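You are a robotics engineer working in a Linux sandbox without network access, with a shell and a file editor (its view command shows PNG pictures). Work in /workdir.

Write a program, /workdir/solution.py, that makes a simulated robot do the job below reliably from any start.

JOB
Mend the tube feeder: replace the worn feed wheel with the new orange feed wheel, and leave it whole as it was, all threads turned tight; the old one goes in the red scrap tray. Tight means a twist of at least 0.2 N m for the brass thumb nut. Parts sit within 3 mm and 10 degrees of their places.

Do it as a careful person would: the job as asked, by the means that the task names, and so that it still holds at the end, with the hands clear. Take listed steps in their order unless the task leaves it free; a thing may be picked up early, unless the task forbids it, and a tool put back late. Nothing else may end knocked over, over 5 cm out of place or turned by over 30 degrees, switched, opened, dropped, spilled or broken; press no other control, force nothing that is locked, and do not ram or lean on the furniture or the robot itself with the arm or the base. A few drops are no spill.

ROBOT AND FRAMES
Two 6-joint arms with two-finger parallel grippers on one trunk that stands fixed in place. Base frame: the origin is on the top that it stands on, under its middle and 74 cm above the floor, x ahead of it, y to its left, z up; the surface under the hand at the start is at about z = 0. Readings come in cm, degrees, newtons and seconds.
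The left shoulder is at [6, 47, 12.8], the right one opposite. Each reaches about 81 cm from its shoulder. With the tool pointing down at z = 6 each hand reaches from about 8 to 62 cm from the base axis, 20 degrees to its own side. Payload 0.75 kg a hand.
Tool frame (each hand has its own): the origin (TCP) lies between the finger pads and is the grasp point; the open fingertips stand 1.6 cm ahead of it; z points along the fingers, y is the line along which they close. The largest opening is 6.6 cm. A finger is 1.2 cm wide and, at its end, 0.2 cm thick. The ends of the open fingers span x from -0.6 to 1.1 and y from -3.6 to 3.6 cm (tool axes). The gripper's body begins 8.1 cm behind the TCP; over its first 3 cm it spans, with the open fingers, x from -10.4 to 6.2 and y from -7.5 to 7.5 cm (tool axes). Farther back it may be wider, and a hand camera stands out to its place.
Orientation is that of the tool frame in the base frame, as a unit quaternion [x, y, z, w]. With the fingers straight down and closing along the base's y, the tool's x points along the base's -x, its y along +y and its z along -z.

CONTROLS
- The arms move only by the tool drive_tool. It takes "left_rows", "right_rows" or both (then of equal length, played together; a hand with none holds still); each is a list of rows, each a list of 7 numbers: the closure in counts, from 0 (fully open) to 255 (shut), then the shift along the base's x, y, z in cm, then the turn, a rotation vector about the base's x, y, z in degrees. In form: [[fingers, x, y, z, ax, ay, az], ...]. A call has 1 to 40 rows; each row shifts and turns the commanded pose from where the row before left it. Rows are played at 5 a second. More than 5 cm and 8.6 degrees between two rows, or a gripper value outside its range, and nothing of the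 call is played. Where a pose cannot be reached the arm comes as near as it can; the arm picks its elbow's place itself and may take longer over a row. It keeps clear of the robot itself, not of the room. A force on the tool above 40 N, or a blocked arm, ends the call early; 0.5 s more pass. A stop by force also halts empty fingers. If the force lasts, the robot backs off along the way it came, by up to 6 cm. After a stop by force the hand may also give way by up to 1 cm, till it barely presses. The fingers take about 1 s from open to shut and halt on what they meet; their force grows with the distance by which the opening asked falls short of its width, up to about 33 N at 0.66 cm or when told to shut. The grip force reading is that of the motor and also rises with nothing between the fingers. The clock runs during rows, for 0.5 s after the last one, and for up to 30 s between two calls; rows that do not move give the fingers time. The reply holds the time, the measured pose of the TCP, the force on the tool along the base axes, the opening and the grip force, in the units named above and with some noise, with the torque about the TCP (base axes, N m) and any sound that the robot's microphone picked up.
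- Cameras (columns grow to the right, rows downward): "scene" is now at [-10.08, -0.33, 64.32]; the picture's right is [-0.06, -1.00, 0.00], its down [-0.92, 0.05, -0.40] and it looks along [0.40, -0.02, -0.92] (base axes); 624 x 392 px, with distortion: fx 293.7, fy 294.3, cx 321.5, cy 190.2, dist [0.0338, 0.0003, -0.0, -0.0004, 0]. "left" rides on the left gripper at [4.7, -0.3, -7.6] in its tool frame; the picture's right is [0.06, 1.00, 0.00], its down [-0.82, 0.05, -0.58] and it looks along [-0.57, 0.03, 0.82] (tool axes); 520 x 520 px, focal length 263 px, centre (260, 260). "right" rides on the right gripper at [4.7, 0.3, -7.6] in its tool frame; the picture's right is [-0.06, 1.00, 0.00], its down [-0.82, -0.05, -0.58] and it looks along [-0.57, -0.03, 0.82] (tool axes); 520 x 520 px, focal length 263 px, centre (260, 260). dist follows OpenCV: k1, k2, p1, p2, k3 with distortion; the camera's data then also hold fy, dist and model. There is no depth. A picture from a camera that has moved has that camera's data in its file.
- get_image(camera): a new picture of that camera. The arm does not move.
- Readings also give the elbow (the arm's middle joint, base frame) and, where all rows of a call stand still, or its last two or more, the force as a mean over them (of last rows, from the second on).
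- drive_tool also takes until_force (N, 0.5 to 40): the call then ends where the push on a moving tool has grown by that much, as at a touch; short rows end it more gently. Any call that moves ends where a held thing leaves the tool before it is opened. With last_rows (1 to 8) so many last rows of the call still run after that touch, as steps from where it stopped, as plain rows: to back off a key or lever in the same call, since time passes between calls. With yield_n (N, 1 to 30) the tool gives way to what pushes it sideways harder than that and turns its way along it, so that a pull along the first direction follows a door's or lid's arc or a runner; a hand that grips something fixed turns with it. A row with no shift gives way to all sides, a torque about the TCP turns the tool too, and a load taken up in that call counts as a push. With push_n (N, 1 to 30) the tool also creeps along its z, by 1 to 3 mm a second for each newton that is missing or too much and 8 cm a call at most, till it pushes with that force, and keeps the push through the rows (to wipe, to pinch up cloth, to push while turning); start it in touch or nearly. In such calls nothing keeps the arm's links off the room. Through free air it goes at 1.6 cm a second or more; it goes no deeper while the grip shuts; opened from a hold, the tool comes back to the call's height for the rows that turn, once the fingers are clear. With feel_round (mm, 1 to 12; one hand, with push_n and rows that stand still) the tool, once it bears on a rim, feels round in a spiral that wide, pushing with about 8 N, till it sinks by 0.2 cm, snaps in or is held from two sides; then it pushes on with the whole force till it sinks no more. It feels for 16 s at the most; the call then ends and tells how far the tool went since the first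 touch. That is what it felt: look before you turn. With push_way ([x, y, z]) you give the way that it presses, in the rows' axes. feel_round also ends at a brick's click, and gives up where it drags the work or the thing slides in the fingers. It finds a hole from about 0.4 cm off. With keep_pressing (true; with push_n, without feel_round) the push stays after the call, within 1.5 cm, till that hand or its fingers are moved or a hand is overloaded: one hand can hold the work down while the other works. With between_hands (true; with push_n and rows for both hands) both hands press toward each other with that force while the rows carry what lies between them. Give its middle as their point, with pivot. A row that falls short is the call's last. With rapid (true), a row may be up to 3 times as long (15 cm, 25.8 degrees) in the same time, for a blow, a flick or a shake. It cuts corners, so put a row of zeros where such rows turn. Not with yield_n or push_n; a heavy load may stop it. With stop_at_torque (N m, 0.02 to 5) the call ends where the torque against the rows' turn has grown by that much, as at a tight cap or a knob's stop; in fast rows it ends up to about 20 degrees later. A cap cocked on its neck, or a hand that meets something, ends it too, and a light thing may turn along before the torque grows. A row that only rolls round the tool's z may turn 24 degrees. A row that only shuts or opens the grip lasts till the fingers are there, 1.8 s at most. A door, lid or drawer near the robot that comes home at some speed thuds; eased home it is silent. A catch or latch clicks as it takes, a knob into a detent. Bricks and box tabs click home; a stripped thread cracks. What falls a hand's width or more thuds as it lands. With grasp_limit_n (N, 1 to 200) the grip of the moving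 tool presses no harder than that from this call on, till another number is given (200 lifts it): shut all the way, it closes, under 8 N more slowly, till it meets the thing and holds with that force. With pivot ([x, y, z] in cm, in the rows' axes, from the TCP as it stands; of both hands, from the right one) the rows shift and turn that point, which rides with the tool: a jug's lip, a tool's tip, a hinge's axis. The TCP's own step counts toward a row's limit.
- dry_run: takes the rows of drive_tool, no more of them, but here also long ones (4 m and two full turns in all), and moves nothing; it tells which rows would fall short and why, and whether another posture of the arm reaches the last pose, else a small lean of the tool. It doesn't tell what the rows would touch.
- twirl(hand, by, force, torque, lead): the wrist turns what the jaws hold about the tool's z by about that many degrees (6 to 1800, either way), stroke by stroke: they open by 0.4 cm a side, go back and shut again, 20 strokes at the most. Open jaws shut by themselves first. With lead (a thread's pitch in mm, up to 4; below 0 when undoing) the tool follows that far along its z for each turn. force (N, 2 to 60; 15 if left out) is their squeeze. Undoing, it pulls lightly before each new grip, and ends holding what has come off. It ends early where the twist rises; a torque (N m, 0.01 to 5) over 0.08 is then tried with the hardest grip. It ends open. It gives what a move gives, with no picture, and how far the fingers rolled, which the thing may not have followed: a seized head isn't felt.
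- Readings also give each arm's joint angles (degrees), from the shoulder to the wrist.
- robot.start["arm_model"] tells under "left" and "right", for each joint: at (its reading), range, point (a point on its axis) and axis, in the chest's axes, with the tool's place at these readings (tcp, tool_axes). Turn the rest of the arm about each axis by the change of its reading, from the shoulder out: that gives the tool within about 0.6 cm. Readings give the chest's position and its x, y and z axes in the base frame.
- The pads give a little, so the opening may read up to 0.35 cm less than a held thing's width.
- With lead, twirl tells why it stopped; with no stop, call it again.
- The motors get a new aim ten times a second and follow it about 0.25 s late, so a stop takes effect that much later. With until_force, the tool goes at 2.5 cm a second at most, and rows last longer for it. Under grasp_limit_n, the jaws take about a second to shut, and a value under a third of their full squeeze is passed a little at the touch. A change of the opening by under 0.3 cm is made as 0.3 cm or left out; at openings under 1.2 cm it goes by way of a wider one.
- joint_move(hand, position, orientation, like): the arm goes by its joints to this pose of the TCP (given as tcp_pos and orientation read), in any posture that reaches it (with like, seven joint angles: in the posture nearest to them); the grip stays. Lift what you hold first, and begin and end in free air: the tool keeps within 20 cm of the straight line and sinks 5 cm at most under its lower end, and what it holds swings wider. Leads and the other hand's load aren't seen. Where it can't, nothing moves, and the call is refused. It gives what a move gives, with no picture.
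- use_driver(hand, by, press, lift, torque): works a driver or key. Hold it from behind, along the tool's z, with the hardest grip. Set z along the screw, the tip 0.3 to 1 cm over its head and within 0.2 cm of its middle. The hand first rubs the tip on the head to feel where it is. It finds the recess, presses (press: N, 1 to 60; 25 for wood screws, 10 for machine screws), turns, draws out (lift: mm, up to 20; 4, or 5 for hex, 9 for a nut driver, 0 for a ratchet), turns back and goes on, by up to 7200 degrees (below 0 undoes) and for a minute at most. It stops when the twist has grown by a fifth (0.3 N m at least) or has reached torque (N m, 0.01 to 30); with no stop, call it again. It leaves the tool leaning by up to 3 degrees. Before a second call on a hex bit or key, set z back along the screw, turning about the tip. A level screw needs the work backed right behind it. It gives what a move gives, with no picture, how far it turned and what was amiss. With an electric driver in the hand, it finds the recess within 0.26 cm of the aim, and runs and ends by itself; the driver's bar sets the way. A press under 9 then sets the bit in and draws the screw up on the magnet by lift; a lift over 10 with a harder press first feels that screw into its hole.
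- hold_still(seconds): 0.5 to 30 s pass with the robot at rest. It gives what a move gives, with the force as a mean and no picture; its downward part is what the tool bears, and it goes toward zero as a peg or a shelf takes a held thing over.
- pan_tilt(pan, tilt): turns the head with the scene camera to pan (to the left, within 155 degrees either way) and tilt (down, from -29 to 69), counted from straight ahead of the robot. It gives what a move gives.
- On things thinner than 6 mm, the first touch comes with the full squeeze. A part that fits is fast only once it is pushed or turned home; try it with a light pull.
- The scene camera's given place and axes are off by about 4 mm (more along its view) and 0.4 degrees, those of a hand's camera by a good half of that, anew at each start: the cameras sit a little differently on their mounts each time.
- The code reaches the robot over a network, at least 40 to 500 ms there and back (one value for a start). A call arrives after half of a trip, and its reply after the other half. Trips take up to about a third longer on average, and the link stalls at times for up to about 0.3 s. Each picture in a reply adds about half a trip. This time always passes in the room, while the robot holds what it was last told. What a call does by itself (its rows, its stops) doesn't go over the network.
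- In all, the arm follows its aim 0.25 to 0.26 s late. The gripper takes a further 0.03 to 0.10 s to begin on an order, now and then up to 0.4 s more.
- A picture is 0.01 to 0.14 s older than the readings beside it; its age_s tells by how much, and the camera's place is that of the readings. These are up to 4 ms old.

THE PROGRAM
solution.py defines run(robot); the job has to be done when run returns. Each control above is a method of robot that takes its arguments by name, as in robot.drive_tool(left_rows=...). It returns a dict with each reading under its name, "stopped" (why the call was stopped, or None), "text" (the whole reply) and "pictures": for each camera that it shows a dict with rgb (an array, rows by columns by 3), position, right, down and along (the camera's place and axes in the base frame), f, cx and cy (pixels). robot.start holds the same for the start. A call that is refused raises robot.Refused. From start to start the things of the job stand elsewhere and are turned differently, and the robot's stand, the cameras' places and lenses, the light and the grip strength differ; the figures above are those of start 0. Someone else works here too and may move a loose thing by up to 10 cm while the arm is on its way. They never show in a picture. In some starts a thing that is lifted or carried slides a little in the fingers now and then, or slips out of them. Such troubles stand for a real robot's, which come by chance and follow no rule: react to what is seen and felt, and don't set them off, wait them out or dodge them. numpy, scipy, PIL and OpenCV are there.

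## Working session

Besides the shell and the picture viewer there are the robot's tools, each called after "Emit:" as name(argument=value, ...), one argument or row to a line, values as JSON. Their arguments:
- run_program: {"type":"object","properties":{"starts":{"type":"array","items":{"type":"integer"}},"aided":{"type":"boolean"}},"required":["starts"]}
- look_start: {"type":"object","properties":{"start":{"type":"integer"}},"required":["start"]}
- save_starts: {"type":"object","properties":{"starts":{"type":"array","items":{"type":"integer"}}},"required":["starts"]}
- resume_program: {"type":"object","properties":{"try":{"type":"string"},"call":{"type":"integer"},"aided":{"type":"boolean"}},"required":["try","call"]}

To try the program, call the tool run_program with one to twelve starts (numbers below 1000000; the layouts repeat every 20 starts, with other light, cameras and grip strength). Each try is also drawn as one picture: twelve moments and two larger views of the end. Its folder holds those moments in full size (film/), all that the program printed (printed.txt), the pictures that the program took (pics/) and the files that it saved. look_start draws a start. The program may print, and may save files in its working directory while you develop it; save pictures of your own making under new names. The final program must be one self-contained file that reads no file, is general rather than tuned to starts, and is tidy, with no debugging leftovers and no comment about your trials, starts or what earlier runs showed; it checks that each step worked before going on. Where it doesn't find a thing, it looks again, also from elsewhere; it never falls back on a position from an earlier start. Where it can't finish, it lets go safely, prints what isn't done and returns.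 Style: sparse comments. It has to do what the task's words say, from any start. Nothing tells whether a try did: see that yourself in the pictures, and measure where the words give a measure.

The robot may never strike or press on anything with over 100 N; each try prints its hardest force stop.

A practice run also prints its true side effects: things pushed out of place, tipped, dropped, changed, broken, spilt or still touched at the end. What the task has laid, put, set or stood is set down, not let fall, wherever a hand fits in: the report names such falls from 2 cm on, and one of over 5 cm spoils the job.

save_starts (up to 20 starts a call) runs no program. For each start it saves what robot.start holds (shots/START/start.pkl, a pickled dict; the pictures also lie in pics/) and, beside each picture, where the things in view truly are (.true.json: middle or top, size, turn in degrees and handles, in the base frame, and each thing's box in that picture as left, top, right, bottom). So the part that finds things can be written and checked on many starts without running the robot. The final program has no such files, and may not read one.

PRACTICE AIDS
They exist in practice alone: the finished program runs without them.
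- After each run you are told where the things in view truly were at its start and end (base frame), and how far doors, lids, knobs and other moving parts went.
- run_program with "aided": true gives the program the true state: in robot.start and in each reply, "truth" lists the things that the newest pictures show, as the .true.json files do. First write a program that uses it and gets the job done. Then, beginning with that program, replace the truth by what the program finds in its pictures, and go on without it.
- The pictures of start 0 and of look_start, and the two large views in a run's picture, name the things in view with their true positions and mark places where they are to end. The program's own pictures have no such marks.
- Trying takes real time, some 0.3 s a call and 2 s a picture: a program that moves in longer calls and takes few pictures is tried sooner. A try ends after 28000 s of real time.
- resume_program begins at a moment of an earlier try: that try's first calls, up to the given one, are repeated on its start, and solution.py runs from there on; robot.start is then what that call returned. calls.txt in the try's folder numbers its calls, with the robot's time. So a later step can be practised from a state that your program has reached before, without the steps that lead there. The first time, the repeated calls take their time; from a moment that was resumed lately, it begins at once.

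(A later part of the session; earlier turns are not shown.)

```bash
cd /workdir && rm -rf src_v5 && cp -r src src_v5 && python3 dev/final.py /workdir/solution.py && python3 -m py_compile solution.py && awk 'length>120{print FILENAME": "FNR": "length}' solution.py; cat src/10_vision.py src/30_kin.py; sed -n 1,30p src/50_room.py
```

```text
unused local bridge_edges eye
unused local tray_edges eye
unused local leaflet_edges eye
1984 lines; over 120: 0 over 130: 0 longest 120
"""Mends the tube feeder: nuts, bridge and spacer off, the worn wheel into the tray, the new wheel on, all back."""
from collections import namedtuple
from functools import lru_cache
from itertools import chain, product

import cv2
import numpy as np
from scipy.spatial.transform import Rotation

X, Y, Z = np.eye(3)
DOWN = np.diag([-1.0, 1.0, -1.0])
norm = np.linalg.norm


def turn(degrees):
    return Rotation.from_rotvec(np.radians(degrees)).as_matrix()


def turn_of(R):
    return np.degrees(Rotation.from_matrix(R).as_rotvec())


def pose(p=(0, 0, 0), R=np.eye(3)):
    T = np.eye(4)
    T[:3, :3], T[:3, 3] = R, p
    return T


def inv(T):
    return pose(-T[:3, :3].T @ T[:3, 3], T[:3, :3].T)


def apply(T, P):
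    return np.asarray(P, float) @ T[:3, :3].T + T[:3, 3]


def wrap(angle, period=360.0):
    return (angle + period / 2) % period - period / 2


def yaw_of(T):
    return np.degrees(np.arctan2(-T[0, 1], T[1, 1]))


def tilt_of(T):
    return np.degrees(np.arccos(np.clip(T[2, 2], -1, 1)))


def lean_of(tool):
    return 180 - tilt_of(tool)


def spun(T, degrees):
    return T @ pose(R=turn(degrees * Z))


def raised(T, by):
    return pose(by * Z) @ T


def level(T, z=None):
    """The nearest upright pose."""
    return pose((*T[:2, 3], T[2, 3] if z is None else z), turn(yaw_of(T) * Z))


def upright(p, yaw):
    """The pose of a tool that points straight down."""
    return pose(p, turn(yaw * Z) @ DOWN)


def gap_between(A, B):
    """The shift (cm) and turn (degrees) in base axes that take pose A to pose B."""
    return np.r_[B[:3, 3] - A[:3, 3], turn_of(B[:3, :3] @ A[:3, :3].T)]


def moved(T, gap):
    return pose(T[:3, 3] + gap[:3], turn(gap[3:]) @ T[:3, :3])


def apart(A, B):
    return norm(A[:2, 3] - B[:2, 3])


def alike(A, B, degrees=10):
    return apart(A, B) < 1 and norm(gap_between(A, B)[3:]) < degrees


# ---------------------------------------------------------------- pictures and edge fitting

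Fit = namedtuple("Fit", "pose share count doubt")


class Picture:
    def __init__(self, data):
        self.rgb = np.ascontiguousarray(data["rgb"][..., :3])
        self.soft = cv2.GaussianBlur(self.rgb.astype(np.float32), (0, 0), 0.7)
        self.f = np.array([data["f"], data.get("fy", data["f"])])
        self.c = np.array([data["cx"], data["cy"]]) - 0.5
        self.k1 = data["dist"][0] if "dist" in data else 0.0
        u, _, v = np.linalg.svd(np.array([data["right"], data["down"], data["along"]]).T)
        self.given = pose(data["position"], u @ v)
        self.free = np.zeros(self.rgb.shape[:2], np.uint8)
        self.free[3:-3, 3:-3] = 1

    def pixels(self, Q):
        n = Q[..., :2] / np.maximum(Q[..., 2:], 0.3)
        return n * (1 + self.k1 * np.minimum((n * n).sum(-1, keepdims=True), 3)) * self.f + self.c

    def rays(self, uv):
        d = n = (np.asarray(uv, float) - self.c) / self.f
        for _ in range(4):
            n = d / (1 + self.k1 * (n * n).sum(-1, keepdims=True))
        return np.concatenate([n, np.ones_like(n[..., :1])], -1)

    def shows(self, uv):
        h, w = self.free.shape
        u = np.clip(np.rint(uv[..., 0]), 0, w - 1).astype(int)
        v = np.clip(np.rint(uv[..., 1]), 0, h - 1).astype(int)
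        return self.free[v, u] > 0

    def colours(self, uv):
        flat = uv.reshape(len(uv), -1, 2).astype(np.float32)
        out = cv2.remap(self.soft, flat, None, cv2.INTER_LINEAR, borderMode=cv2.BORDER_REPLICATE)
        return out.reshape(uv.shape[:-1] + (3,))


def edge_rows(P, along, inward, tint):
    """One row an edge point: place, direction, the way into the face, the colour that grows that way."""
    P = np.atleast_2d(P)
    return np.hstack([np.broadcast_to(np.asarray(a, float), P.shape) for a in (P, along, inward, tint)])


def line(a, b, inward, tint, gap=0.3):
    a, b = np.asarray(a, float), np.asarray(b, float)
    n = max(1, int(norm(b - a) / gap))
    s = (np.arange(n)[:, None] + 0.5) / n
    return edge_rows(a + s * (b - a), (b - a) / norm(b - a), inward, tint)


def circle(centre, radius, tint, n=48):
    a = np.arange(n) * 2 * np.pi / n
    out = np.c_[np.cos(a), np.sin(a), 0 * a]
    return edge_rows(centre + radius * out, np.cross(Z, out), -out, tint)


def polygon(corners, tint, gap=0.3):
    corners = np.asarray(corners, float)
    return np.vstack([line(a, b, np.cross(Z, b - a) / norm(b - a), tint, gap)
                      for a, b in zip(corners, np.roll(corners, -1, 0))])


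def hexagon(centre, radius, yaw=0.0):
    a = np.radians(yaw + 60 * np.arange(6))
    return centre + radius * np.c_[np.cos(a), np.sin(a), 0 * a]


def rectangle(x, y, z):
    return [(x, y, z), (-x, y, z), (-x, -y, z), (x, -y, z)]


def flanks(a, b, radius, eye, tint, gap=0.3):
    """The two outlines of a cylinder from a to b."""
    a, b = np.asarray(a, float), np.asarray(b, float)
    axis = (b - a) / norm(b - a)
    v = eye - a - (eye - a) @ axis * axis
    c = min(radius / max(norm(v), 1e-6), 1.0)
    v = v / max(norm(v), 1e-6)
    outs = [c * v + s * np.sqrt(1 - c * c) * np.cross(axis, v) for s in (-1, 1)]
    return np.vstack([line(a + radius * o, b + radius * o, -o, tint, gap) for o in outs])


def hidden(P, eye, boxes=(), rods=()):
    """Which points lie behind boxes (low, high) or upright rods (x, y, radius, foot, top)."""
    d = eye - P
    d = d / norm(d, axis=1, keepdims=True)
    d[np.abs(d) < 1e-9] = 1e-9
    out = np.zeros(len(P), bool)
    for low, high in boxes:
        a, b = (np.add(low, 0.02) - P) / d, (np.subtract(high, 0.02) - P) / d
        out |= np.maximum(np.minimum(a, b).max(1), 0.03) < np.maximum(a, b).min(1)
    for x, y, radius, foot, top in rods:
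        q = P[:, :2] - (x, y)
        a, b = (d[:, :2] ** 2).sum(1), (q * d[:, :2]).sum(1)
        root = np.sqrt(np.maximum(b * b - a * ((q * q).sum(1) - (radius - 0.02) ** 2), 0))
        lo, hi = (foot + 0.02 - P[:, 2]) / d[:, 2], (top - 0.02 - P[:, 2]) / d[:, 2]
        enter = np.maximum(np.maximum((-b - root) / a, np.minimum(lo, hi)), 0.03)
        out |= enter < np.minimum((-b + root) / a, np.maximum(lo, hi))
    return out


def project_edges(pic, T, E):
    """The rows that show in the picture, with their pixels and inward normals; T is model to camera."""
    Q = apply(T, E[:, :3])
    uv = pic.pixels(Q)
    t = pic.pixels(apply(T, E[:, :3] + 0.01 * E[:, 3:6])) - uv
    w = pic.pixels(apply(T, E[:, :3] + 0.01 * E[:, 6:9])) - uv
    n = np.c_[-t[:, 1], t[:, 0]] / np.maximum(norm(t, axis=1, keepdims=True), 1e-9)
    n *= np.where((n * w).sum(1, keepdims=True) < 0, -1, 1)
    keep = (Q[:, 2] > 2) & pic.shows(uv)
    return E[keep], uv[keep], n[keep]


def edge_profiles(pic, E, uv, n, reach):
    s = np.arange(-reach - 2, reach + 3.0)
    t = np.c_[n[:, 1], -n[:, 0]]
    across, along = s[:, None, None] * n[:, None, None], np.array([-1.2, 0, 1.2])[:, None] * t[:, None, None]
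    colour = pic.colours(uv[:, None, None] + across + along).mean(2)
    slope = (colour[:, 2:] - colour[:, :-2]) / 2
    tinted = (slope * E[:, None, 9:]).sum(2)
    plain = ~E[:, 9:].any(1)
    tinted[plain] = norm(slope[plain], axis=2) / 1.73
    return tinted


def match_edges(pic, E, uv, n, spread):
    """For each edge point, the offset along its normal to the best edge nearby, and its strength."""
    reach = int(2.5 * spread + 1.5)
    g = edge_profiles(pic, E, uv, n, reach)
    a, b, c = g[:, :-2], g[:, 1:-1], g[:, 2:]
    offset = np.arange(-reach, reach + 1) + np.clip((c - a) / np.maximum(2 * (2 * b - a - c), 1e-6), -0.5, 0.5)
    merit = np.where((b >= a) & (b >= c), np.maximum(b - 2, 0), 0) * np.exp(-0.5 * (offset / (1.5 * spread)) ** 2)
    i, k = np.arange(len(E)), merit.argmax(1)
    return offset[i, k], np.where(merit[i, k] > 0, np.minimum((b[i, k] - 2) / 8, 1), 0)


def fit_edges(pic, T, model, spreads=(4, 2.5, 1.5, 1, 0.7), slack=(2, 2, 2, 8, 8, 8), centre=pose()):
    """Move a model (a function of the eye's place) onto the picture's edges.

    slack: how far it may shift (cm) and turn (degrees), about and along the axes of centre, a pose in the model.
    Returns the model-to-camera pose, the share of edge points that fit, their number and the pose's covariance.
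    """
    prior, stiff = T, np.diag(1 / np.square(slack))
    moves = [centre @ moved(pose(), 0.01 * a) @ inv(centre) for a in np.eye(6)]
    for spread in spreads:
        E, uv, n = project_edges(pic, T, model(inv(T)[:3, 3]))
        if len(E) < 8:
            return Fit(T, 0.0, 0.0, np.linalg.inv(stiff))
        offset, strength = match_edges(pic, E, uv, n, spread)
        goal = uv + n * offset[:, None]
        J = np.array([((pic.pixels(apply(T @ m, E[:, :3])) - uv) * n).sum(1) for m in moves]).T / 0.01
        for _ in range(3):
            r = ((goal - pic.pixels(apply(T, E[:, :3]))) * n).sum(1)
            w = 0.3 * strength / (1 + (r / spread) ** 2) ** 2 / spread ** 2
            D = inv(prior @ centre) @ T @ centre
            away = np.r_[D[:3, 3], turn_of(D[:3, :3])]
            doubt = np.linalg.inv(J.T @ (J * w[:, None]) + stiff)
            step = doubt @ (J.T @ (w * r) - stiff @ away)
            T = T @ centre @ pose(step[:3], turn(step[3:])) @ inv(centre)
    r = ((goal - pic.pixels(apply(T, E[:, :3]))) * n).sum(1)
    count = float((np.minimum(2 * strength, 1) * np.exp(-0.5 * (r / 0.8) ** 2)).sum())
    return Fit(T, count / len(E), count, doubt)


def best_of(fits):
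    return max(fits, key=lambda fit: fit.count)


def search_edges(pic, T, model, reach=44, rolls=(-9, -6, -3, 0, 3, 6, 9), scales=(0.94, 1, 1.06), keep=3):
    """Likely model-to-camera poses, from sliding the model's edges over the picture."""
    small = cv2.resize(cv2.GaussianBlur(pic.soft, (0, 0), 1.0), None, fx=0.5, fy=0.5, interpolation=cv2.INTER_AREA)
    gx, gy = (cv2.Sobel(small, cv2.CV_32F, *d, scale=1 / 8) for d in ((1, 0), (0, 1)))
    free = cv2.resize(pic.free, small.shape[1::-1], interpolation=cv2.INTER_NEAREST)
    m = reach // 2
    maps = {}

    def response(tint, way):
        if (tint, way) not in maps:
            a = way * np.pi / 6
            along, across = ((gx * c + gy * s) @ np.float32(tint)
                             for c, s in ((np.cos(a), np.sin(a)), (-np.sin(a), np.cos(a))))
            g = np.clip((along - np.abs(across) - 1) / 8, 0, 1).astype(np.float32) * free
            g = cv2.GaussianBlur(cv2.dilate(g, np.ones((3, 3), np.uint8)), (0, 0), 0.8)
            maps[tint, way] = np.pad(g - cv2.blur(g, (21, 21)), 2 * m)
        return maps[tint, way]

    E = model(inv(T)[:3, 3])
    E = E[E[:, 9:].any(1)]
    E = project_edges(pic, T, E)[0]
    if len(E) < 8:
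        return []
    middle = apply(T, E[:, :3]).mean(0)
    found = []
    for roll in rolls:
        for scale in scales:
            S = pose(middle * (scale - 1)) @ pose(R=turn(roll * middle / norm(middle))) @ T
            rows, uv, n = project_edges(pic, S, E)
            total = np.zeros((2 * m + 1, 2 * m + 1), np.float32)
            ways = np.rint(np.arctan2(n[:, 1], n[:, 0]) * 6 / np.pi).astype(int) % 12
            for row, (u, v), way in zip(rows, np.rint((uv - 0.5) / 2).astype(int) + m, ways):
                total += response(tuple(row[9:]), way)[v:v + 2 * m + 1, u:u + 2 * m + 1]
            v, u = np.unravel_index(total.argmax(), total.shape)
            a, b = middle / norm(middle), pic.rays(pic.pixels(middle) + 2.0 * np.array([u - m, v - m]))
            found.append((total[v, u], pose(R=turn(np.degrees(np.cross(a, b / norm(b))))) @ S))
    return [S for _, S in sorted(found, key=lambda x: -x[0])[:keep]]


# ---------------------------------------------------------------- arm geometry

class Chain:
    def __init__(self, start, side):
        model = start["arm_model"][side]
        self.used = [i for i, (low, high) in enumerate(model["range"]) if high > low]
        self.at, self.limits, self.points, axes = (
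            np.array(model[key], float)[self.used] for key in ("at", "range", "point", "axis"))
        self.axes = axes / norm(axes, axis=1, keepdims=True)
        self.chest = pose(start["chest position"])
        u, _, v = np.linalg.svd(np.array(model["tool_axes"]).T)
        self.tool = pose(model["tcp"], u @ v)
        self.shoulder = apply(self.chest, self.points[1])

    def forward(self, q):
        """The tool's pose and its change for a degree of each joint."""
        T, axes, points = self.chest, [], []
        for axis, point, R in zip(self.axes, self.points, turn(self.axes * (q - self.at)[:, None])):
            axes.append(T[:3, :3] @ axis)
            points.append(apply(T, point))
            T = T @ pose(point - R @ point, R)
        T = T @ self.tool
        return T, np.vstack([np.radians(np.cross(axes, T[:3, 3] - np.array(points))).T, np.array(axes).T])

    def solve(self, goal, q):
        """The joint angles near q for a pose, and whether they reach it."""
        q = np.array(q, float)
        for _ in range(40):
            T, J = self.forward(q)
            gap = gap_between(T, goal)
            if norm(gap) < 1e-3:
                return q, True
            step = np.linalg.solve(J.T @ J + 1e-5 * np.eye(6), J.T @ gap)
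            q += step * min(1, 20 / np.abs(step).max())
        return q, False


# ---------------------------------------------------------------- room to move

class Block:
    """A prism with rounded corners that stands on the table; it may lean toward its x (cm a cm)."""

    def __init__(self, T, half, radius, top, lean=0.0):
        T, self.top = level(T, 0), top
        a = np.radians(np.arange(0, 360, 30))
        n = np.c_[np.cos(a), np.sin(a)]
        planes = np.vstack([np.c_[n, -lean * n[:, 0], -np.abs(n) @ half[:2] - radius], (0, 0, 1, -top)])
        self.planes = planes / norm(planes[:, :3], axis=1, keepdims=True) @ inv(T)
        foot = np.c_[np.sign(n + 1e-6) * half[:2] + radius * n, 0 * a]
        self.hull = apply(T, np.vstack([foot, foot + (lean * top, 0, top)]))


def clearance(points, blocks):
    """The least distance from each set of points to the blocks."""
    each = [(points @ block.planes[:, :3].T + block.planes[:, 3]).max(-1).min(-1) for block in blocks]
    return np.min(each, 0)


@lru_cache
def hand_points(width):
    """Points over the gripper, in the tool's axes."""
    points = []
    for h in (-1.6, -0.6, 0.5, 1.7, 3, 4.5, 6, 7.5):
        near, far, thick = (np.interp(h, (-1.6, 4.5), ends) for ends in ((-0.1, -2.8), (0.9, 2.6), (0.25, 2.8)))
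        points += [(x, side * (width / 2 + y), -h) for side in (1, -1) for y in (0, thick)
```

Emit:
run_program(
  starts=[76,77,78,79,80,81,82,83,84,85,86,87],
)

```text
start 76: the program ran to its end; ended at 991 s after 627 calls; force stops 0; side effects: none; picture: runs/027_start76/film.png
truly, at the start (base frame, cm): orange feed wheel middle [35.8, 23.8, 1.0], turned -43.0 degrees; orange feed wheel middle [23.0, -2.3, 6.6], turned -90.0 degrees; bearing bridge middle [23.0, 0.0, 9.8], turned -90.0 degrees; brass thumb nut middle [23.0, 8.0, 11.3], turned -90.0 degrees; brass thumb nut middle [23.0, -8.0, 11.3], turned -90.0 degrees; worn feed wheel middle [23.0, 2.3, 6.6], turned -90.0 degrees; scrap top [25.0, -27.0, 0.4], turned -90.0 degrees; leaflet middle [46.3, -10.7, 13.3], turned -83.0 degrees; red scrap tray middle [25.0, -27.0, 1.5], turned -90.0 degrees
truly, at the end (base frame, cm): orange feed wheel middle [23.0, 2.3, 6.6], turned -90.0 degrees; orange feed wheel middle [23.0, -2.3, 6.6], turned -90.0 degrees; bearing bridge middle [23.0, 0.0, 9.8], turned -90.0 degrees; brass thumb nut middle [23.0, 8.0, 11.3], turned 48.0 degrees; brass thumb nut middle [23.0, -8.0, 11.3], turned 62.0 degrees; worn feed wheel middle [25.1, -26.9, 1.4], turned -135.0 degrees; scrap top [25.0, -27.0, 0.4], turned -90.0 degrees; red scrap tray middle [25.0, -27.0, 1.5], turned -90.0 degrees; leaflet middle [46.3, -10.7, 13.3], turned -83.0 degrees
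The feeder is mended.

start 77: the program ran to its end; ended at 946 s after 629 calls; force stops 0; side effects: none; picture: runs/027_start77/film.png
truly, at the start (base frame, cm): orange feed wheel middle [20.0, 3.2, 1.0], turned 149.0 degrees; orange feed wheel middle [33.0, 2.7, 6.6], turned -90.0 degrees; bearing bridge middle [33.0, 5.0, 9.8], turned -90.0 degrees; brass thumb nut middle [33.0, 13.0, 11.3], turned -90.0 degrees; brass thumb nut middle [33.0, -3.0, 11.3], turned -90.0 degrees; worn feed wheel middle [33.0, 7.3, 6.6], turned -90.0 degrees; scrap top [35.0, -22.0, 0.4], turned -90.0 degrees; leaflet middle [58.3, 12.7, 13.3], turned -82.0 degrees; red scrap tray middle [35.0, -22.0, 1.5], turned -90.0 degrees
truly, at the end (base frame, cm): orange feed wheel middle [33.0, 7.3, 6.6], turned -150.0 degrees; orange feed wheel middle [33.0, 2.7, 6.6], turned -90.0 degrees; black spacer middle [33.0, 2.7, 8.4], turned -93.0 degrees; bearing bridge middle [33.0, 5.0, 9.8], turned -90.0 degrees; brass thumb nut middle [33.0, 13.0, 11.3], turned 51.0 degrees; brass thumb nut middle [33.0, -3.0, 11.3], turned 36.0 degrees; worn feed wheel middle [35.3, -21.7, 1.4], turned -136.0 degrees; scrap top [35.0, -22.0, 0.4], turned -90.0 degrees; red scrap tray middle [35.0, -22.0, 1.5], turned -90.0 degrees
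Trying the bridge again: it slipped out of the fingers.
The feeder is mended.

start 78: the program ran to its end; ended at 989 s after 685 calls; force stops 0; side effects: none; picture: runs/027_start78/film.png
truly, at the start (base frame, cm): orange feed wheel middle [22.8, 7.0, 1.0], turned 22.0 degrees; orange feed wheel middle [33.0, 7.7, 6.6], turned -90.0 degrees; bearing bridge middle [33.0, 10.0, 9.8], turned -90.0 degrees; brass thumb nut middle [33.0, 18.0, 11.3], turned -90.0 degrees; brass thumb nut middle [33.0, 2.0, 11.3], turned -90.0 degrees; worn feed wheel middle [33.0, 12.3, 6.6], turned -90.0 degrees; scrap top [35.0, -17.0, 0.4], turned -90.0 degrees; red scrap tray middle [35.0, -17.0, 1.5], turned -90.0 degrees; leaflet middle [64.2, 17.4, 13.3], turned -105.0 degrees
truly, at the end (base frame, cm): orange feed wheel middle [33.0, 12.3, 6.6], turned 90.0 degrees; orange feed wheel middle [33.0, 7.7, 6.6], turned -90.0 degrees; bearing bridge middle [33.0, 10.0, 9.8], turned -90.0 degrees; brass thumb nut middle [33.0, 18.0, 11.3], turned 52.0 degrees; brass thumb nut middle [33.0, 2.0, 11.3], turned 113.0 degrees; worn feed wheel middle [35.0, -17.0, 1.4], turned -120.0 degrees; scrap top [35.0, -17.0, 0.4], turned -90.0 degrees; red scrap tray middle [35.0, -17.0, 1.5], turned -90.0 degrees
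The feeder is mended.

start 79: the program ran to its end; ended at 964 s after 630 calls; force stops 0; side effects: none; picture: runs/027_start79/film.png
truly, at the start (base frame, cm): orange feed wheel middle [14.0, -10.1, 1.0], turned -168.0 degrees; orange feed wheel middle [23.0, -7.3, 6.6], turned -90.0 degrees; bearing bridge middle [23.0, -5.0, 9.8], turned -90.0 degrees; brass thumb nut middle [23.0, 3.0, 11.3], turned -90.0 degrees; brass thumb nut middle [23.0, -13.0, 11.3], turned -90.0 degrees; worn feed wheel middle [23.0, -2.7, 6.6], turned -90.0 degrees; scrap top [25.0, -32.0, 0.4], turned -90.0 degrees; red scrap tray middle [25.0, -32.0, 1.5], turned -90.0 degrees; leaflet middle [56.2, -13.0, 13.3], turned -94.0 degrees
truly, at the end (base frame, cm): orange feed wheel middle [23.0, -2.7, 6.6], turned 89.0 degrees; orange feed wheel middle [23.0, -7.3, 6.6], turned -90.0 degrees; bearing bridge middle [23.0, -5.0, 9.8], turned -90.0 degrees; brass thumb nut middle [23.0, 3.0, 11.3], turned 55.0 degrees; brass thumb nut middle [23.0, -13.0, 11.3], turned 47.0 degrees; worn feed wheel middle [25.1, -32.0, 1.4], turned -136.0 degrees; scrap top [25.0, -32.0, 0.4], turned -90.0 degrees; red scrap tray middle [25.0, -32.0, 1.5], turned -90.0 degrees
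The feeder is mended.

start 80: the program ran to its end; ended at 1235 s after 733 calls; force stops 0; side effects: none; picture: runs/027_start80/film.png
truly, at the start (base frame, cm): orange feed wheel middle [9.6, -1.2, 1.0], turned -19.0 degrees; orange feed wheel middle [18.0, 2.7, 6.6], turned -90.0 degrees; bearing bridge middle [18.0, 5.0, 9.8], turned -90.0 degrees; brass thumb nut middle [18.0, 13.0, 11.3], turned -90.0 degrees; brass thumb nut middle [18.0, -3.0, 11.3], turned -90.0 degrees; worn feed wheel middle [18.0, 7.3, 6.6], turned -90.0 degrees; scrap top [20.0, -22.0, 0.4], turned -90.0 degrees; leaflet middle [41.6, 17.4, 13.3], turned -75.0 degrees; red scrap tray middle [20.0, -22.0, 1.5], turned -90.0 degrees
truly, at the end (base frame, cm): orange feed wheel middle [18.0, 7.3, 6.6], turned 90.0 degrees; orange feed wheel middle [18.0, 2.7, 6.6], turned -90.0 degrees; bearing bridge middle [18.0, 4.9, 9.8], turned -90.0 degrees; brass thumb nut middle [18.0, 13.0, 11.3], turned 59.0 degrees; brass thumb nut middle [18.0, -3.0, 11.3], turned 102.0 degrees; worn feed wheel middle [20.0, -22.1, 1.4], turned -120.0 degrees; scrap top [20.0, -22.0, 0.4], turned -90.0 degrees; red scrap tray middle [20.0, -22.0, 1.5], turned -90.0 degrees; leaflet middle [41.6, 17.4, 13.3], turned -75.0 degrees
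The feeder is mended.

start 81: the program ran to its end; ended at 1102 s after 676 calls; force stops 0; side effects: none; picture: runs/027_start81/film.png
truly, at the start (base frame, cm): orange feed wheel middle [16.0, 2.3, 1.0], turned -108.0 degrees; black spacer middle [33.0, -7.7, 8.4], turned -90.0 degrees; orange feed wheel middle [33.0, -12.3, 6.6], turned -90.0 degrees; black spacer middle [33.0, -12.3, 8.4], turned -90.0 degrees; bearing bridge middle [33.0, -10.0, 9.8], turned -90.0 degrees; brass thumb nut middle [33.0, -2.0, 11.3], turned -90.0 degrees; brass thumb nut middle [33.0, -18.0, 11.3], turned -90.0 degrees; worn feed wheel middle [33.0, -7.7, 6.6], turned -90.0 degrees; scrap top [35.0, -37.0, 0.4], turned -90.0 degrees; red scrap tray middle [35.0, -37.0, 1.5], turned -90.0 degrees; leaflet middle [53.5, -9.2, 13.3], turned -88.0 degrees
truly, at the end (base frame, cm): orange feed wheel middle [33.0, -7.7, 6.6], turned -91.0 degrees; black spacer middle [33.0, -7.7, 8.4], turned -76.0 degrees; orange feed wheel middle [33.0, -12.3, 6.6], turned -90.0 degrees; black spacer middle [33.0, -12.3, 8.4], turned -90.0 degrees; bearing bridge middle [33.0, -10.0, 9.8], turned -90.0 degrees; brass thumb nut middle [33.0, -2.0, 11.3], turned 38.0 degrees; brass thumb nut middle [33.0, -18.0, 11.3], turned 28.0 degrees; worn feed wheel middle [35.1, -37.1, 1.4], turned -165.0 degrees; scrap top [35.0, -37.0, 0.4], turned -90.0 degrees; red scrap tray middle [35.0, -37.0, 1.5], turned -90.0 degrees
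The feeder is mended.

start 82: the program ran to its end; ended at 1158 s after 643 calls; force stops 0; side effects: none; picture: runs/027_start82/film.png
truly, at the start (base frame, cm): orange feed wheel middle [10.1, 21.9, 1.0], turned 2.0 degrees; orange feed wheel middle [13.0, -2.3, 6.6], turned -90.0 degrees; bearing bridge middle [13.0, 0.0, 9.8], turned -90.0 degrees; brass thumb nut middle [13.0, 8.0, 11.3], turned -90.0 degrees; brass thumb nut middle [13.0, -8.0, 11.3], turned -90.0 degrees; worn feed wheel middle [13.0, 2.3, 6.6], turned -90.0 degrees; scrap top [15.0, -27.0, 0.4], turned -90.0 degrees; leaflet middle [46.8, -11.6, 13.3], turned -103.0 degrees; red scrap tray middle [15.0, -27.0, 1.5], turned -90.0 degrees
truly, at the end (base frame, cm): orange feed wheel middle [13.0, 2.3, 6.6], turned -30.0 degrees; orange feed wheel middle [13.0, -2.3, 6.6], turned -90.0 degrees; bearing bridge middle [13.0, 0.0, 9.8], turned -90.0 degrees; brass thumb nut middle [13.0, 8.0, 11.3], turned 53.0 degrees; brass thumb nut middle [13.0, -8.0, 11.3], turned 46.0 degrees; worn feed wheel middle [15.0, -27.2, 1.4], turned -120.0 degrees; scrap top [15.0, -27.0, 0.4], turned -90.0 degrees; red scrap tray middle [15.0, -27.0, 1.5], turned -90.0 degrees; leaflet middle [46.8, -11.6, 13.3], turned -103.0 degrees
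Trying the bridge again: it slipped out of the fingers.
The feeder is mended.

start 83: the program ran to its end; ended at 993 s after 660 calls; force stops 0; side effects: none; picture: runs/027_start83/film.png
truly, at the start (base frame, cm): orange feed wheel middle [36.3, 23.2, 1.0], turned 163.0 degrees; orange feed wheel middle [23.0, 2.7, 6.6], turned -90.0 degrees; bearing bridge middle [23.0, 5.0, 9.8], turned -90.0 degrees; brass thumb nut middle [23.0, 13.0, 11.3], turned -90.0 degrees; brass thumb nut middle [23.0, -3.0, 11.3], turned -90.0 degrees; worn feed wheel middle [23.0, 7.3, 6.6], turned -90.0 degrees; scrap top [25.0, -22.0, 0.4], turned -90.0 degrees; red scrap tray middle [25.0, -22.0, 1.5], turned -90.0 degrees; leaflet middle [55.1, -5.3, 13.3], turned -69.0 degrees
truly, at the end (base frame, cm): orange feed wheel middle [23.0, 7.3, 6.6], turned 90.0 degrees; orange feed wheel middle [23.0, 2.7, 6.6], turned -90.0 degrees; bearing bridge middle [23.0, 5.0, 9.8], turned -90.0 degrees; brass thumb nut middle [23.0, 13.0, 11.3], turned 51.0 degrees; brass thumb nut middle [23.0, -3.0, 11.3], turned 72.0 degrees; worn feed wheel middle [25.9, -22.5, 1.4], turned -121.0 degrees; scrap top [25.9, -22.3, 0.4], turned -90.0 degrees; red scrap tray middle [25.9, -22.3, 1.5], turned -90.0 degrees
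The feeder is mended.

start 84: the program ran to its end; ended at 988 s after 656 calls; force stops 0; side effects: none; picture: runs/027_start84/film.png
truly, at the start (base frame, cm): orange feed wheel middle [12.6, 0.5, 1.0], turned -32.0 degrees; orange feed wheel middle [23.0, 2.7, 6.6], turned -90.0 degrees; bearing bridge middle [23.0, 5.0, 9.8], turned -90.0 degrees; brass thumb nut middle [23.0, 13.0, 11.3], turned -90.0 degrees; brass thumb nut middle [23.0, -3.0, 11.3], turned -90.0 degrees; worn feed wheel middle [23.0, 7.3, 6.6], turned -90.0 degrees; scrap top [25.0, -22.0, 0.4], turned -90.0 degrees; leaflet middle [49.7, 13.3, 13.3], turned -106.0 degrees; red scrap tray middle [25.0, -22.0, 1.5], turned -90.0 degrees
truly, at the end (base frame, cm): orange feed wheel middle [23.0, 7.3, 6.6], turned -150.0 degrees; orange feed wheel middle [23.0, 2.7, 6.6], turned -90.0 degrees; bearing bridge middle [23.0, 5.0, 9.8], turned -90.0 degrees; brass thumb nut middle [23.0, 13.0, 11.3], turned 57.0 degrees; brass thumb nut middle [23.0, -3.0, 11.3], turned 42.0 degrees; worn feed wheel middle [25.3, -21.8, 1.4], turned -135.0 degrees; scrap top [25.0, -22.0, 0.4], turned -90.0 degrees; red scrap tray middle [25.0, -22.0, 1.5], turned -90.0 degrees; leaflet middle [49.7, 13.3, 13.3], turned -106.0 degrees
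The feeder is mended.

start 85: the program ran to its end; ended at 1103 s after 692 calls; force stops 0; side effects: none; picture: runs/027_start85/film.png
truly, at the start (base frame, cm): orange feed wheel middle [16.9, 3.9, 1.0], turned 175.0 degrees; orange feed wheel middle [28.0, -7.3, 6.6], turned -90.0 degrees; bearing bridge middle [28.0, -5.0, 9.8], turned -90.0 degrees; brass thumb nut middle [28.0, 3.0, 11.3], turned -90.0 degrees; brass thumb nut middle [28.0, -13.0, 11.3], turned -90.0 degrees; worn feed wheel middle [28.0, -2.7, 6.6], turned -90.0 degrees; scrap top [30.0, -32.0, 0.4], turned -90.0 degrees; red scrap tray middle [30.0, -32.0, 1.5], turned -90.0 degrees; leaflet middle [54.8, -18.7, 13.3], turned -91.0 degrees
truly, at the end (base frame, cm): orange feed wheel middle [28.0, -2.7, 6.6], turned 89.0 degrees; orange feed wheel middle [28.0, -7.3, 6.6], turned -90.0 degrees; bearing bridge middle [28.0, -5.0, 9.8], turned -90.0 degrees; brass thumb nut middle [28.0, 3.0, 11.3], turned 57.0 degrees; brass thumb nut middle [28.0, -13.0, 11.3], turned 54.0 degrees; worn feed wheel middle [29.8, -32.3, 1.4], turned -149.0 degrees; scrap top [30.0, -32.0, 0.4], turned -90.0 degrees; red scrap tray middle [30.0, -32.0, 1.5], turned -90.0 degrees; leaflet middle [54.8, -18.7, 13.3], turned -91.0 degrees
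The feeder is mended.

start 86: the program ran to its end; ended at 919 s after 603 calls; force stops 0; side effects: none; picture: runs/027_start86/film.png
truly, at the start (base frame, cm): orange feed wheel middle [3.7, 30.9, 1.0], turned -66.0 degrees; orange feed wheel middle [13.0, 7.7, 6.6], turned -90.0 degrees; bearing bridge middle [13.0, 10.0, 9.8], turned -90.0 degrees; brass thumb nut middle [13.0, 18.0, 11.3], turned -90.0 degrees; brass thumb nut middle [13.0, 2.0, 11.3], turned -90.0 degrees; worn feed wheel middle [13.0, 12.3, 6.6], turned -90.0 degrees; scrap top [15.0, -17.0, 0.4], turned -90.0 degrees; leaflet middle [34.9, 13.4, 13.3], turned -84.0 degrees
truly, at the end (base frame, cm): orange feed wheel middle [13.0, 12.3, 6.6], turned -91.0 degrees; orange feed wheel middle [13.0, 7.7, 6.6], turned -90.0 degrees; bearing bridge middle [13.0, 10.0, 9.8], turned -90.0 degrees; brass thumb nut middle [13.0, 18.0, 11.3], turned 55.0 degrees; brass thumb nut middle [13.0, 2.0, 11.3], turned 41.0 degrees; worn feed wheel middle [15.0, -17.3, 1.4], turned -90.0 degrees; scrap top [15.0, -17.0, 0.4], turned -90.0 degrees; leaflet middle [34.9, 13.4, 13.3], turned -84.0 degrees; red scrap tray middle [15.0, -17.0, 1.5], turned -90.0 degrees
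The feeder is mended.

start 87: the program ran to its end; ended at 1177 s after 647 calls; force stops 0; side effects: none; picture: runs/027_start87/film.png
truly, at the start (base frame, cm): orange feed wheel middle [26.3, 29.2, 1.0], turned -11.0 degrees; orange feed wheel middle [28.0, -7.3, 6.6], turned -90.0 degrees; bearing bridge middle [28.0, -5.0, 9.8], turned -90.0 degrees; brass thumb nut middle [28.0, 3.0, 11.3], turned -90.0 degrees; brass thumb nut middle [28.0, -13.0, 11.3], turned -90.0 degrees; worn feed wheel middle [28.0, -2.7, 6.6], turned -90.0 degrees; scrap top [30.0, -32.0, 0.4], turned -90.0 degrees; red scrap tray middle [30.0, -32.0, 1.5], turned -90.0 degrees; leaflet middle [63.2, -2.2, 13.3], turned -73.0 degrees
truly, at the end (base frame, cm): orange feed wheel middle [28.0, -2.7, 6.6], turned -30.0 degrees; orange feed wheel middle [28.0, -7.3, 6.6], turned -90.0 degrees; bearing bridge middle [28.0, -5.0, 9.8], turned -90.0 degrees; brass thumb nut middle [28.0, 3.0, 11.3], turned 59.0 degrees; brass thumb nut middle [28.0, -13.0, 11.3], turned 52.0 degrees; worn feed wheel middle [30.3, -32.8, 1.4], turned -150.0 degrees; scrap top [30.3, -32.7, 0.4], turned -90.0 degrees; red scrap tray middle [30.3, -32.7, 1.5], turned -90.0 degrees
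The feeder is mended.
```

```bash
cd /workdir && cp solution.py final_v5.py && ls runs/027_start78 runs/027_start78/film | head -40; tail -25 runs/027_start78/calls.txt | cut -c1-250
```

```text
runs/027_start78:
calls.txt
film
film.png
pics
printed.txt
solution.py

runs/027_start78/film:
00_0s.png
01_42s.png
02_81s.png
03_136s.png
04_199s.png
05_298s.png
06_383s.png
07_507s.png
08_588s.png
09_710s.png
10_829s.png
11_989s.png
661 957.8 s drive_tool
662 958.8 s drive_tool
663 959.6 s drive_tool
664 961.9 s drive_tool
665 963.5 s drive_tool
666 964.4 s drive_tool
667 965.2 s drive_tool
668 967.4 s drive_tool
669 969.0 s drive_tool
670 969.0 s get_image
671 970.1 s drive_tool
672 971.1 s drive_tool
673 972.1 s drive_tool
674 973.0 s drive_tool
675 975.3 s drive_tool
676 976.9 s drive_tool
677 977.9 s drive_tool
678 978.9 s drive_tool
679 979.7 s drive_tool
680 982.1 s drive_tool
681 983.3 s drive_tool
682 984.9 s drive_tool
683 985.0 s get_image
684 985.2 s dry_run
685 989.5 s drive_tool
```

View /workdir/runs/027_start78/film.png

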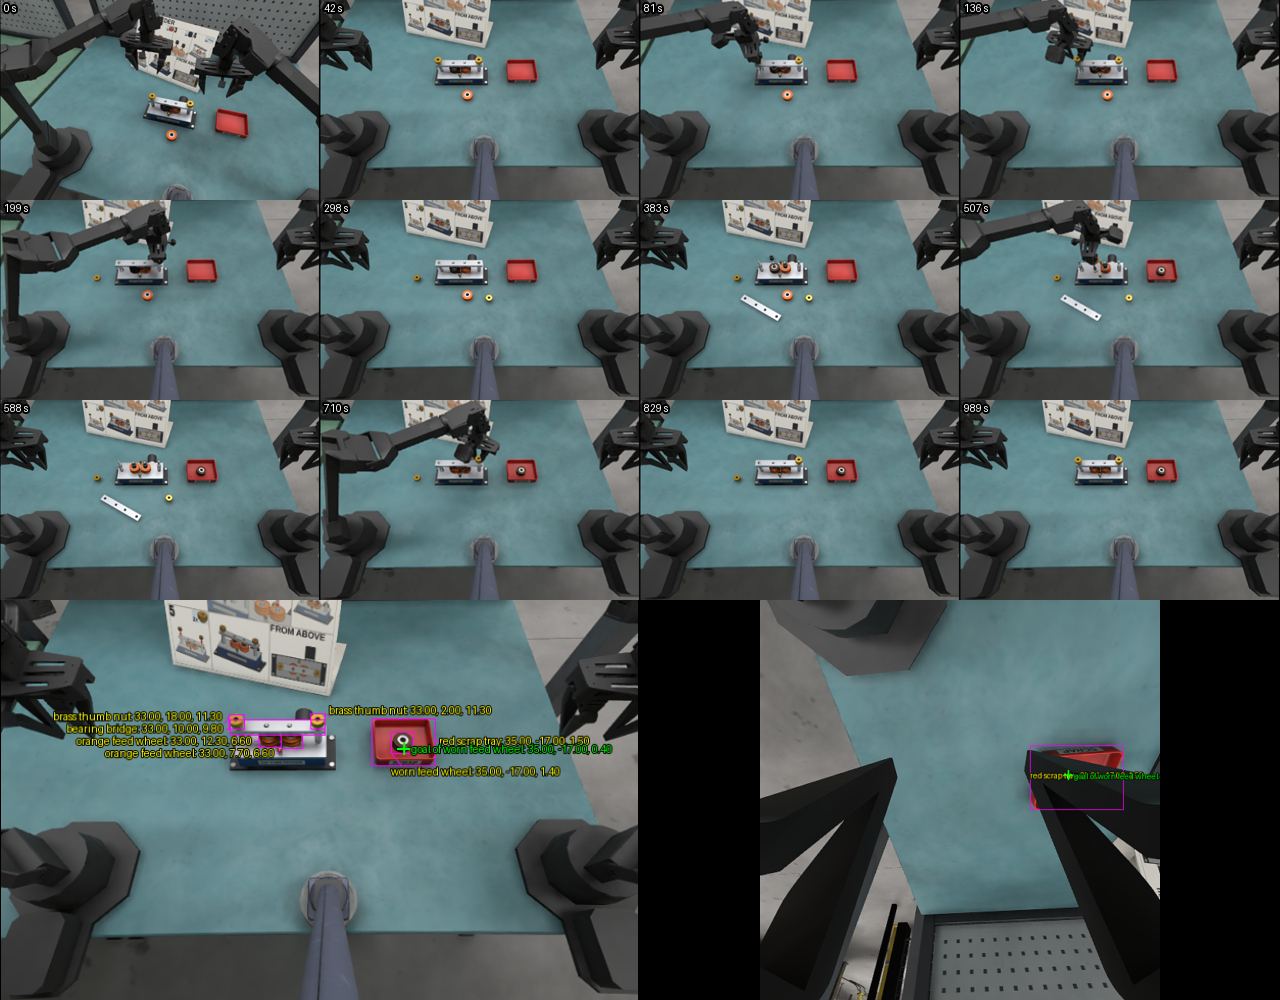

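```bash
cd /workdir && cat dev/t_tight.py | head -50; python3 - <<'EOF'
import cv2, glob, numpy as np
ims=[]
for s in range(76,88):
    f=sorted(glob.glob(f'/workdir/runs/027_start{s}/film/*.png'))[-1]
    im=cv2.imread(f)
    hsv=cv2.cvtColor(im,cv2.COLOR_BGR2HSV)
    h,w=im.shape[:2]
    im=im[int(.2*h):int(.85*h),int(.25*w):int(.8*w)]
    im=cv2.resize(im,(520,386),interpolation=cv2.INTER_CUBIC)
    cv2.putText(im,str(s),(4,20),0,.7,(0,255,255),2); ims.append(im)
cv2.imwrite('/workdir/view/ends.png',np.vstack([np.hstack(ims[i:i+4]) for i in range(0,12,4)]))
print(h,w)
EOF
```

```text
def mend(self):
    self.get_ready()
    part = self.parts[0]; arm = self.arms[0]; R = self.robot
    home = self.home(part); middle = arm.bearing(home[:3, 3])
    def nut():
        R.get_image(camera="left")
        return [round(t['yaw']) for t in R.truth if 'nut' in t['name'] and t['centre'][1] > self.feeder[1, 3]]
    def mean(n=4):
        v = []
        for _ in range(n):
            arm.send(arm.jaw_rows(0 if arm.grip > 250 else NUT_GAP) * 2); v.append(arm.twist)
        return np.array(v)
    def regrip(hold, yaw=100):
        arm.send(arm.jaw_rows(NUT_GAP) + arm.roll_rows(NUT_GAP, middle + yaw - arm.yaw))
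        self.track(arm)
        arm.settle(upright(home[:3, 3] + hold * Z, arm.yaw), 0.08, 0.1)
        arm.jaws(0)
        say("regrip", arm.tool[:3, 3] - home[:3, 3], arm.width, R.log[-1][2]['left_grip_force'], nut())
    arm.jaws(NUT_GAP)
    self.travel(arm, upright(home[:3, 3] + 3 * Z, 0)); self.track(arm)
    arm.settle(upright(home[:3, 3] + 1.25 * Z, 0)); self.track(arm)
    for _ in range(3):
        arm.send(arm.roll_rows(NUT_GAP, -8)); say("free", mean())
    regrip(1.15)
    say("--- initial, tighten")
    for _ in range(5):
        arm.send(arm.roll_rows(0, -5)); say("step", round(arm.yaw), mean(), nut())
    say("--- loosen")
    for _ in range(12):
        arm.send(arm.roll_rows(0, 8)); say("step", round(arm.yaw), mean(3), nut())
    regrip(1.15)
    say("--- tighten")
    for _ in range(20):
        arm.send(arm.roll_rows(0, -7)); say("step", round(arm.yaw), mean(3), nut())
    for name, hold in (("deep", 0.8), ("deeper", 0.65)):
        regrip(hold)
        say("---", name)
        for _ in range(7):
            arm.send(arm.roll_rows(0, -7)); say("step", round(arm.yaw), mean(3), nut())
    for hold in (1.15, 0.8):
        regrip(hold, 0)
        arm.send(arm.roll_rows(0, 100)); say("loosened", nut())
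        regrip(hold)
        arm.send(arm.roll_rows(0, -200)); say("fast", hold, mean(3), nut())
    regrip(0.8, 0)
    arm.send(arm.roll_rows(0, 100)); say("loosened", nut())
    o = R.twirl(hand="left", by=300, force=60, torque=0.35)
    say(o['text'][-600:], nut())
400 640
```

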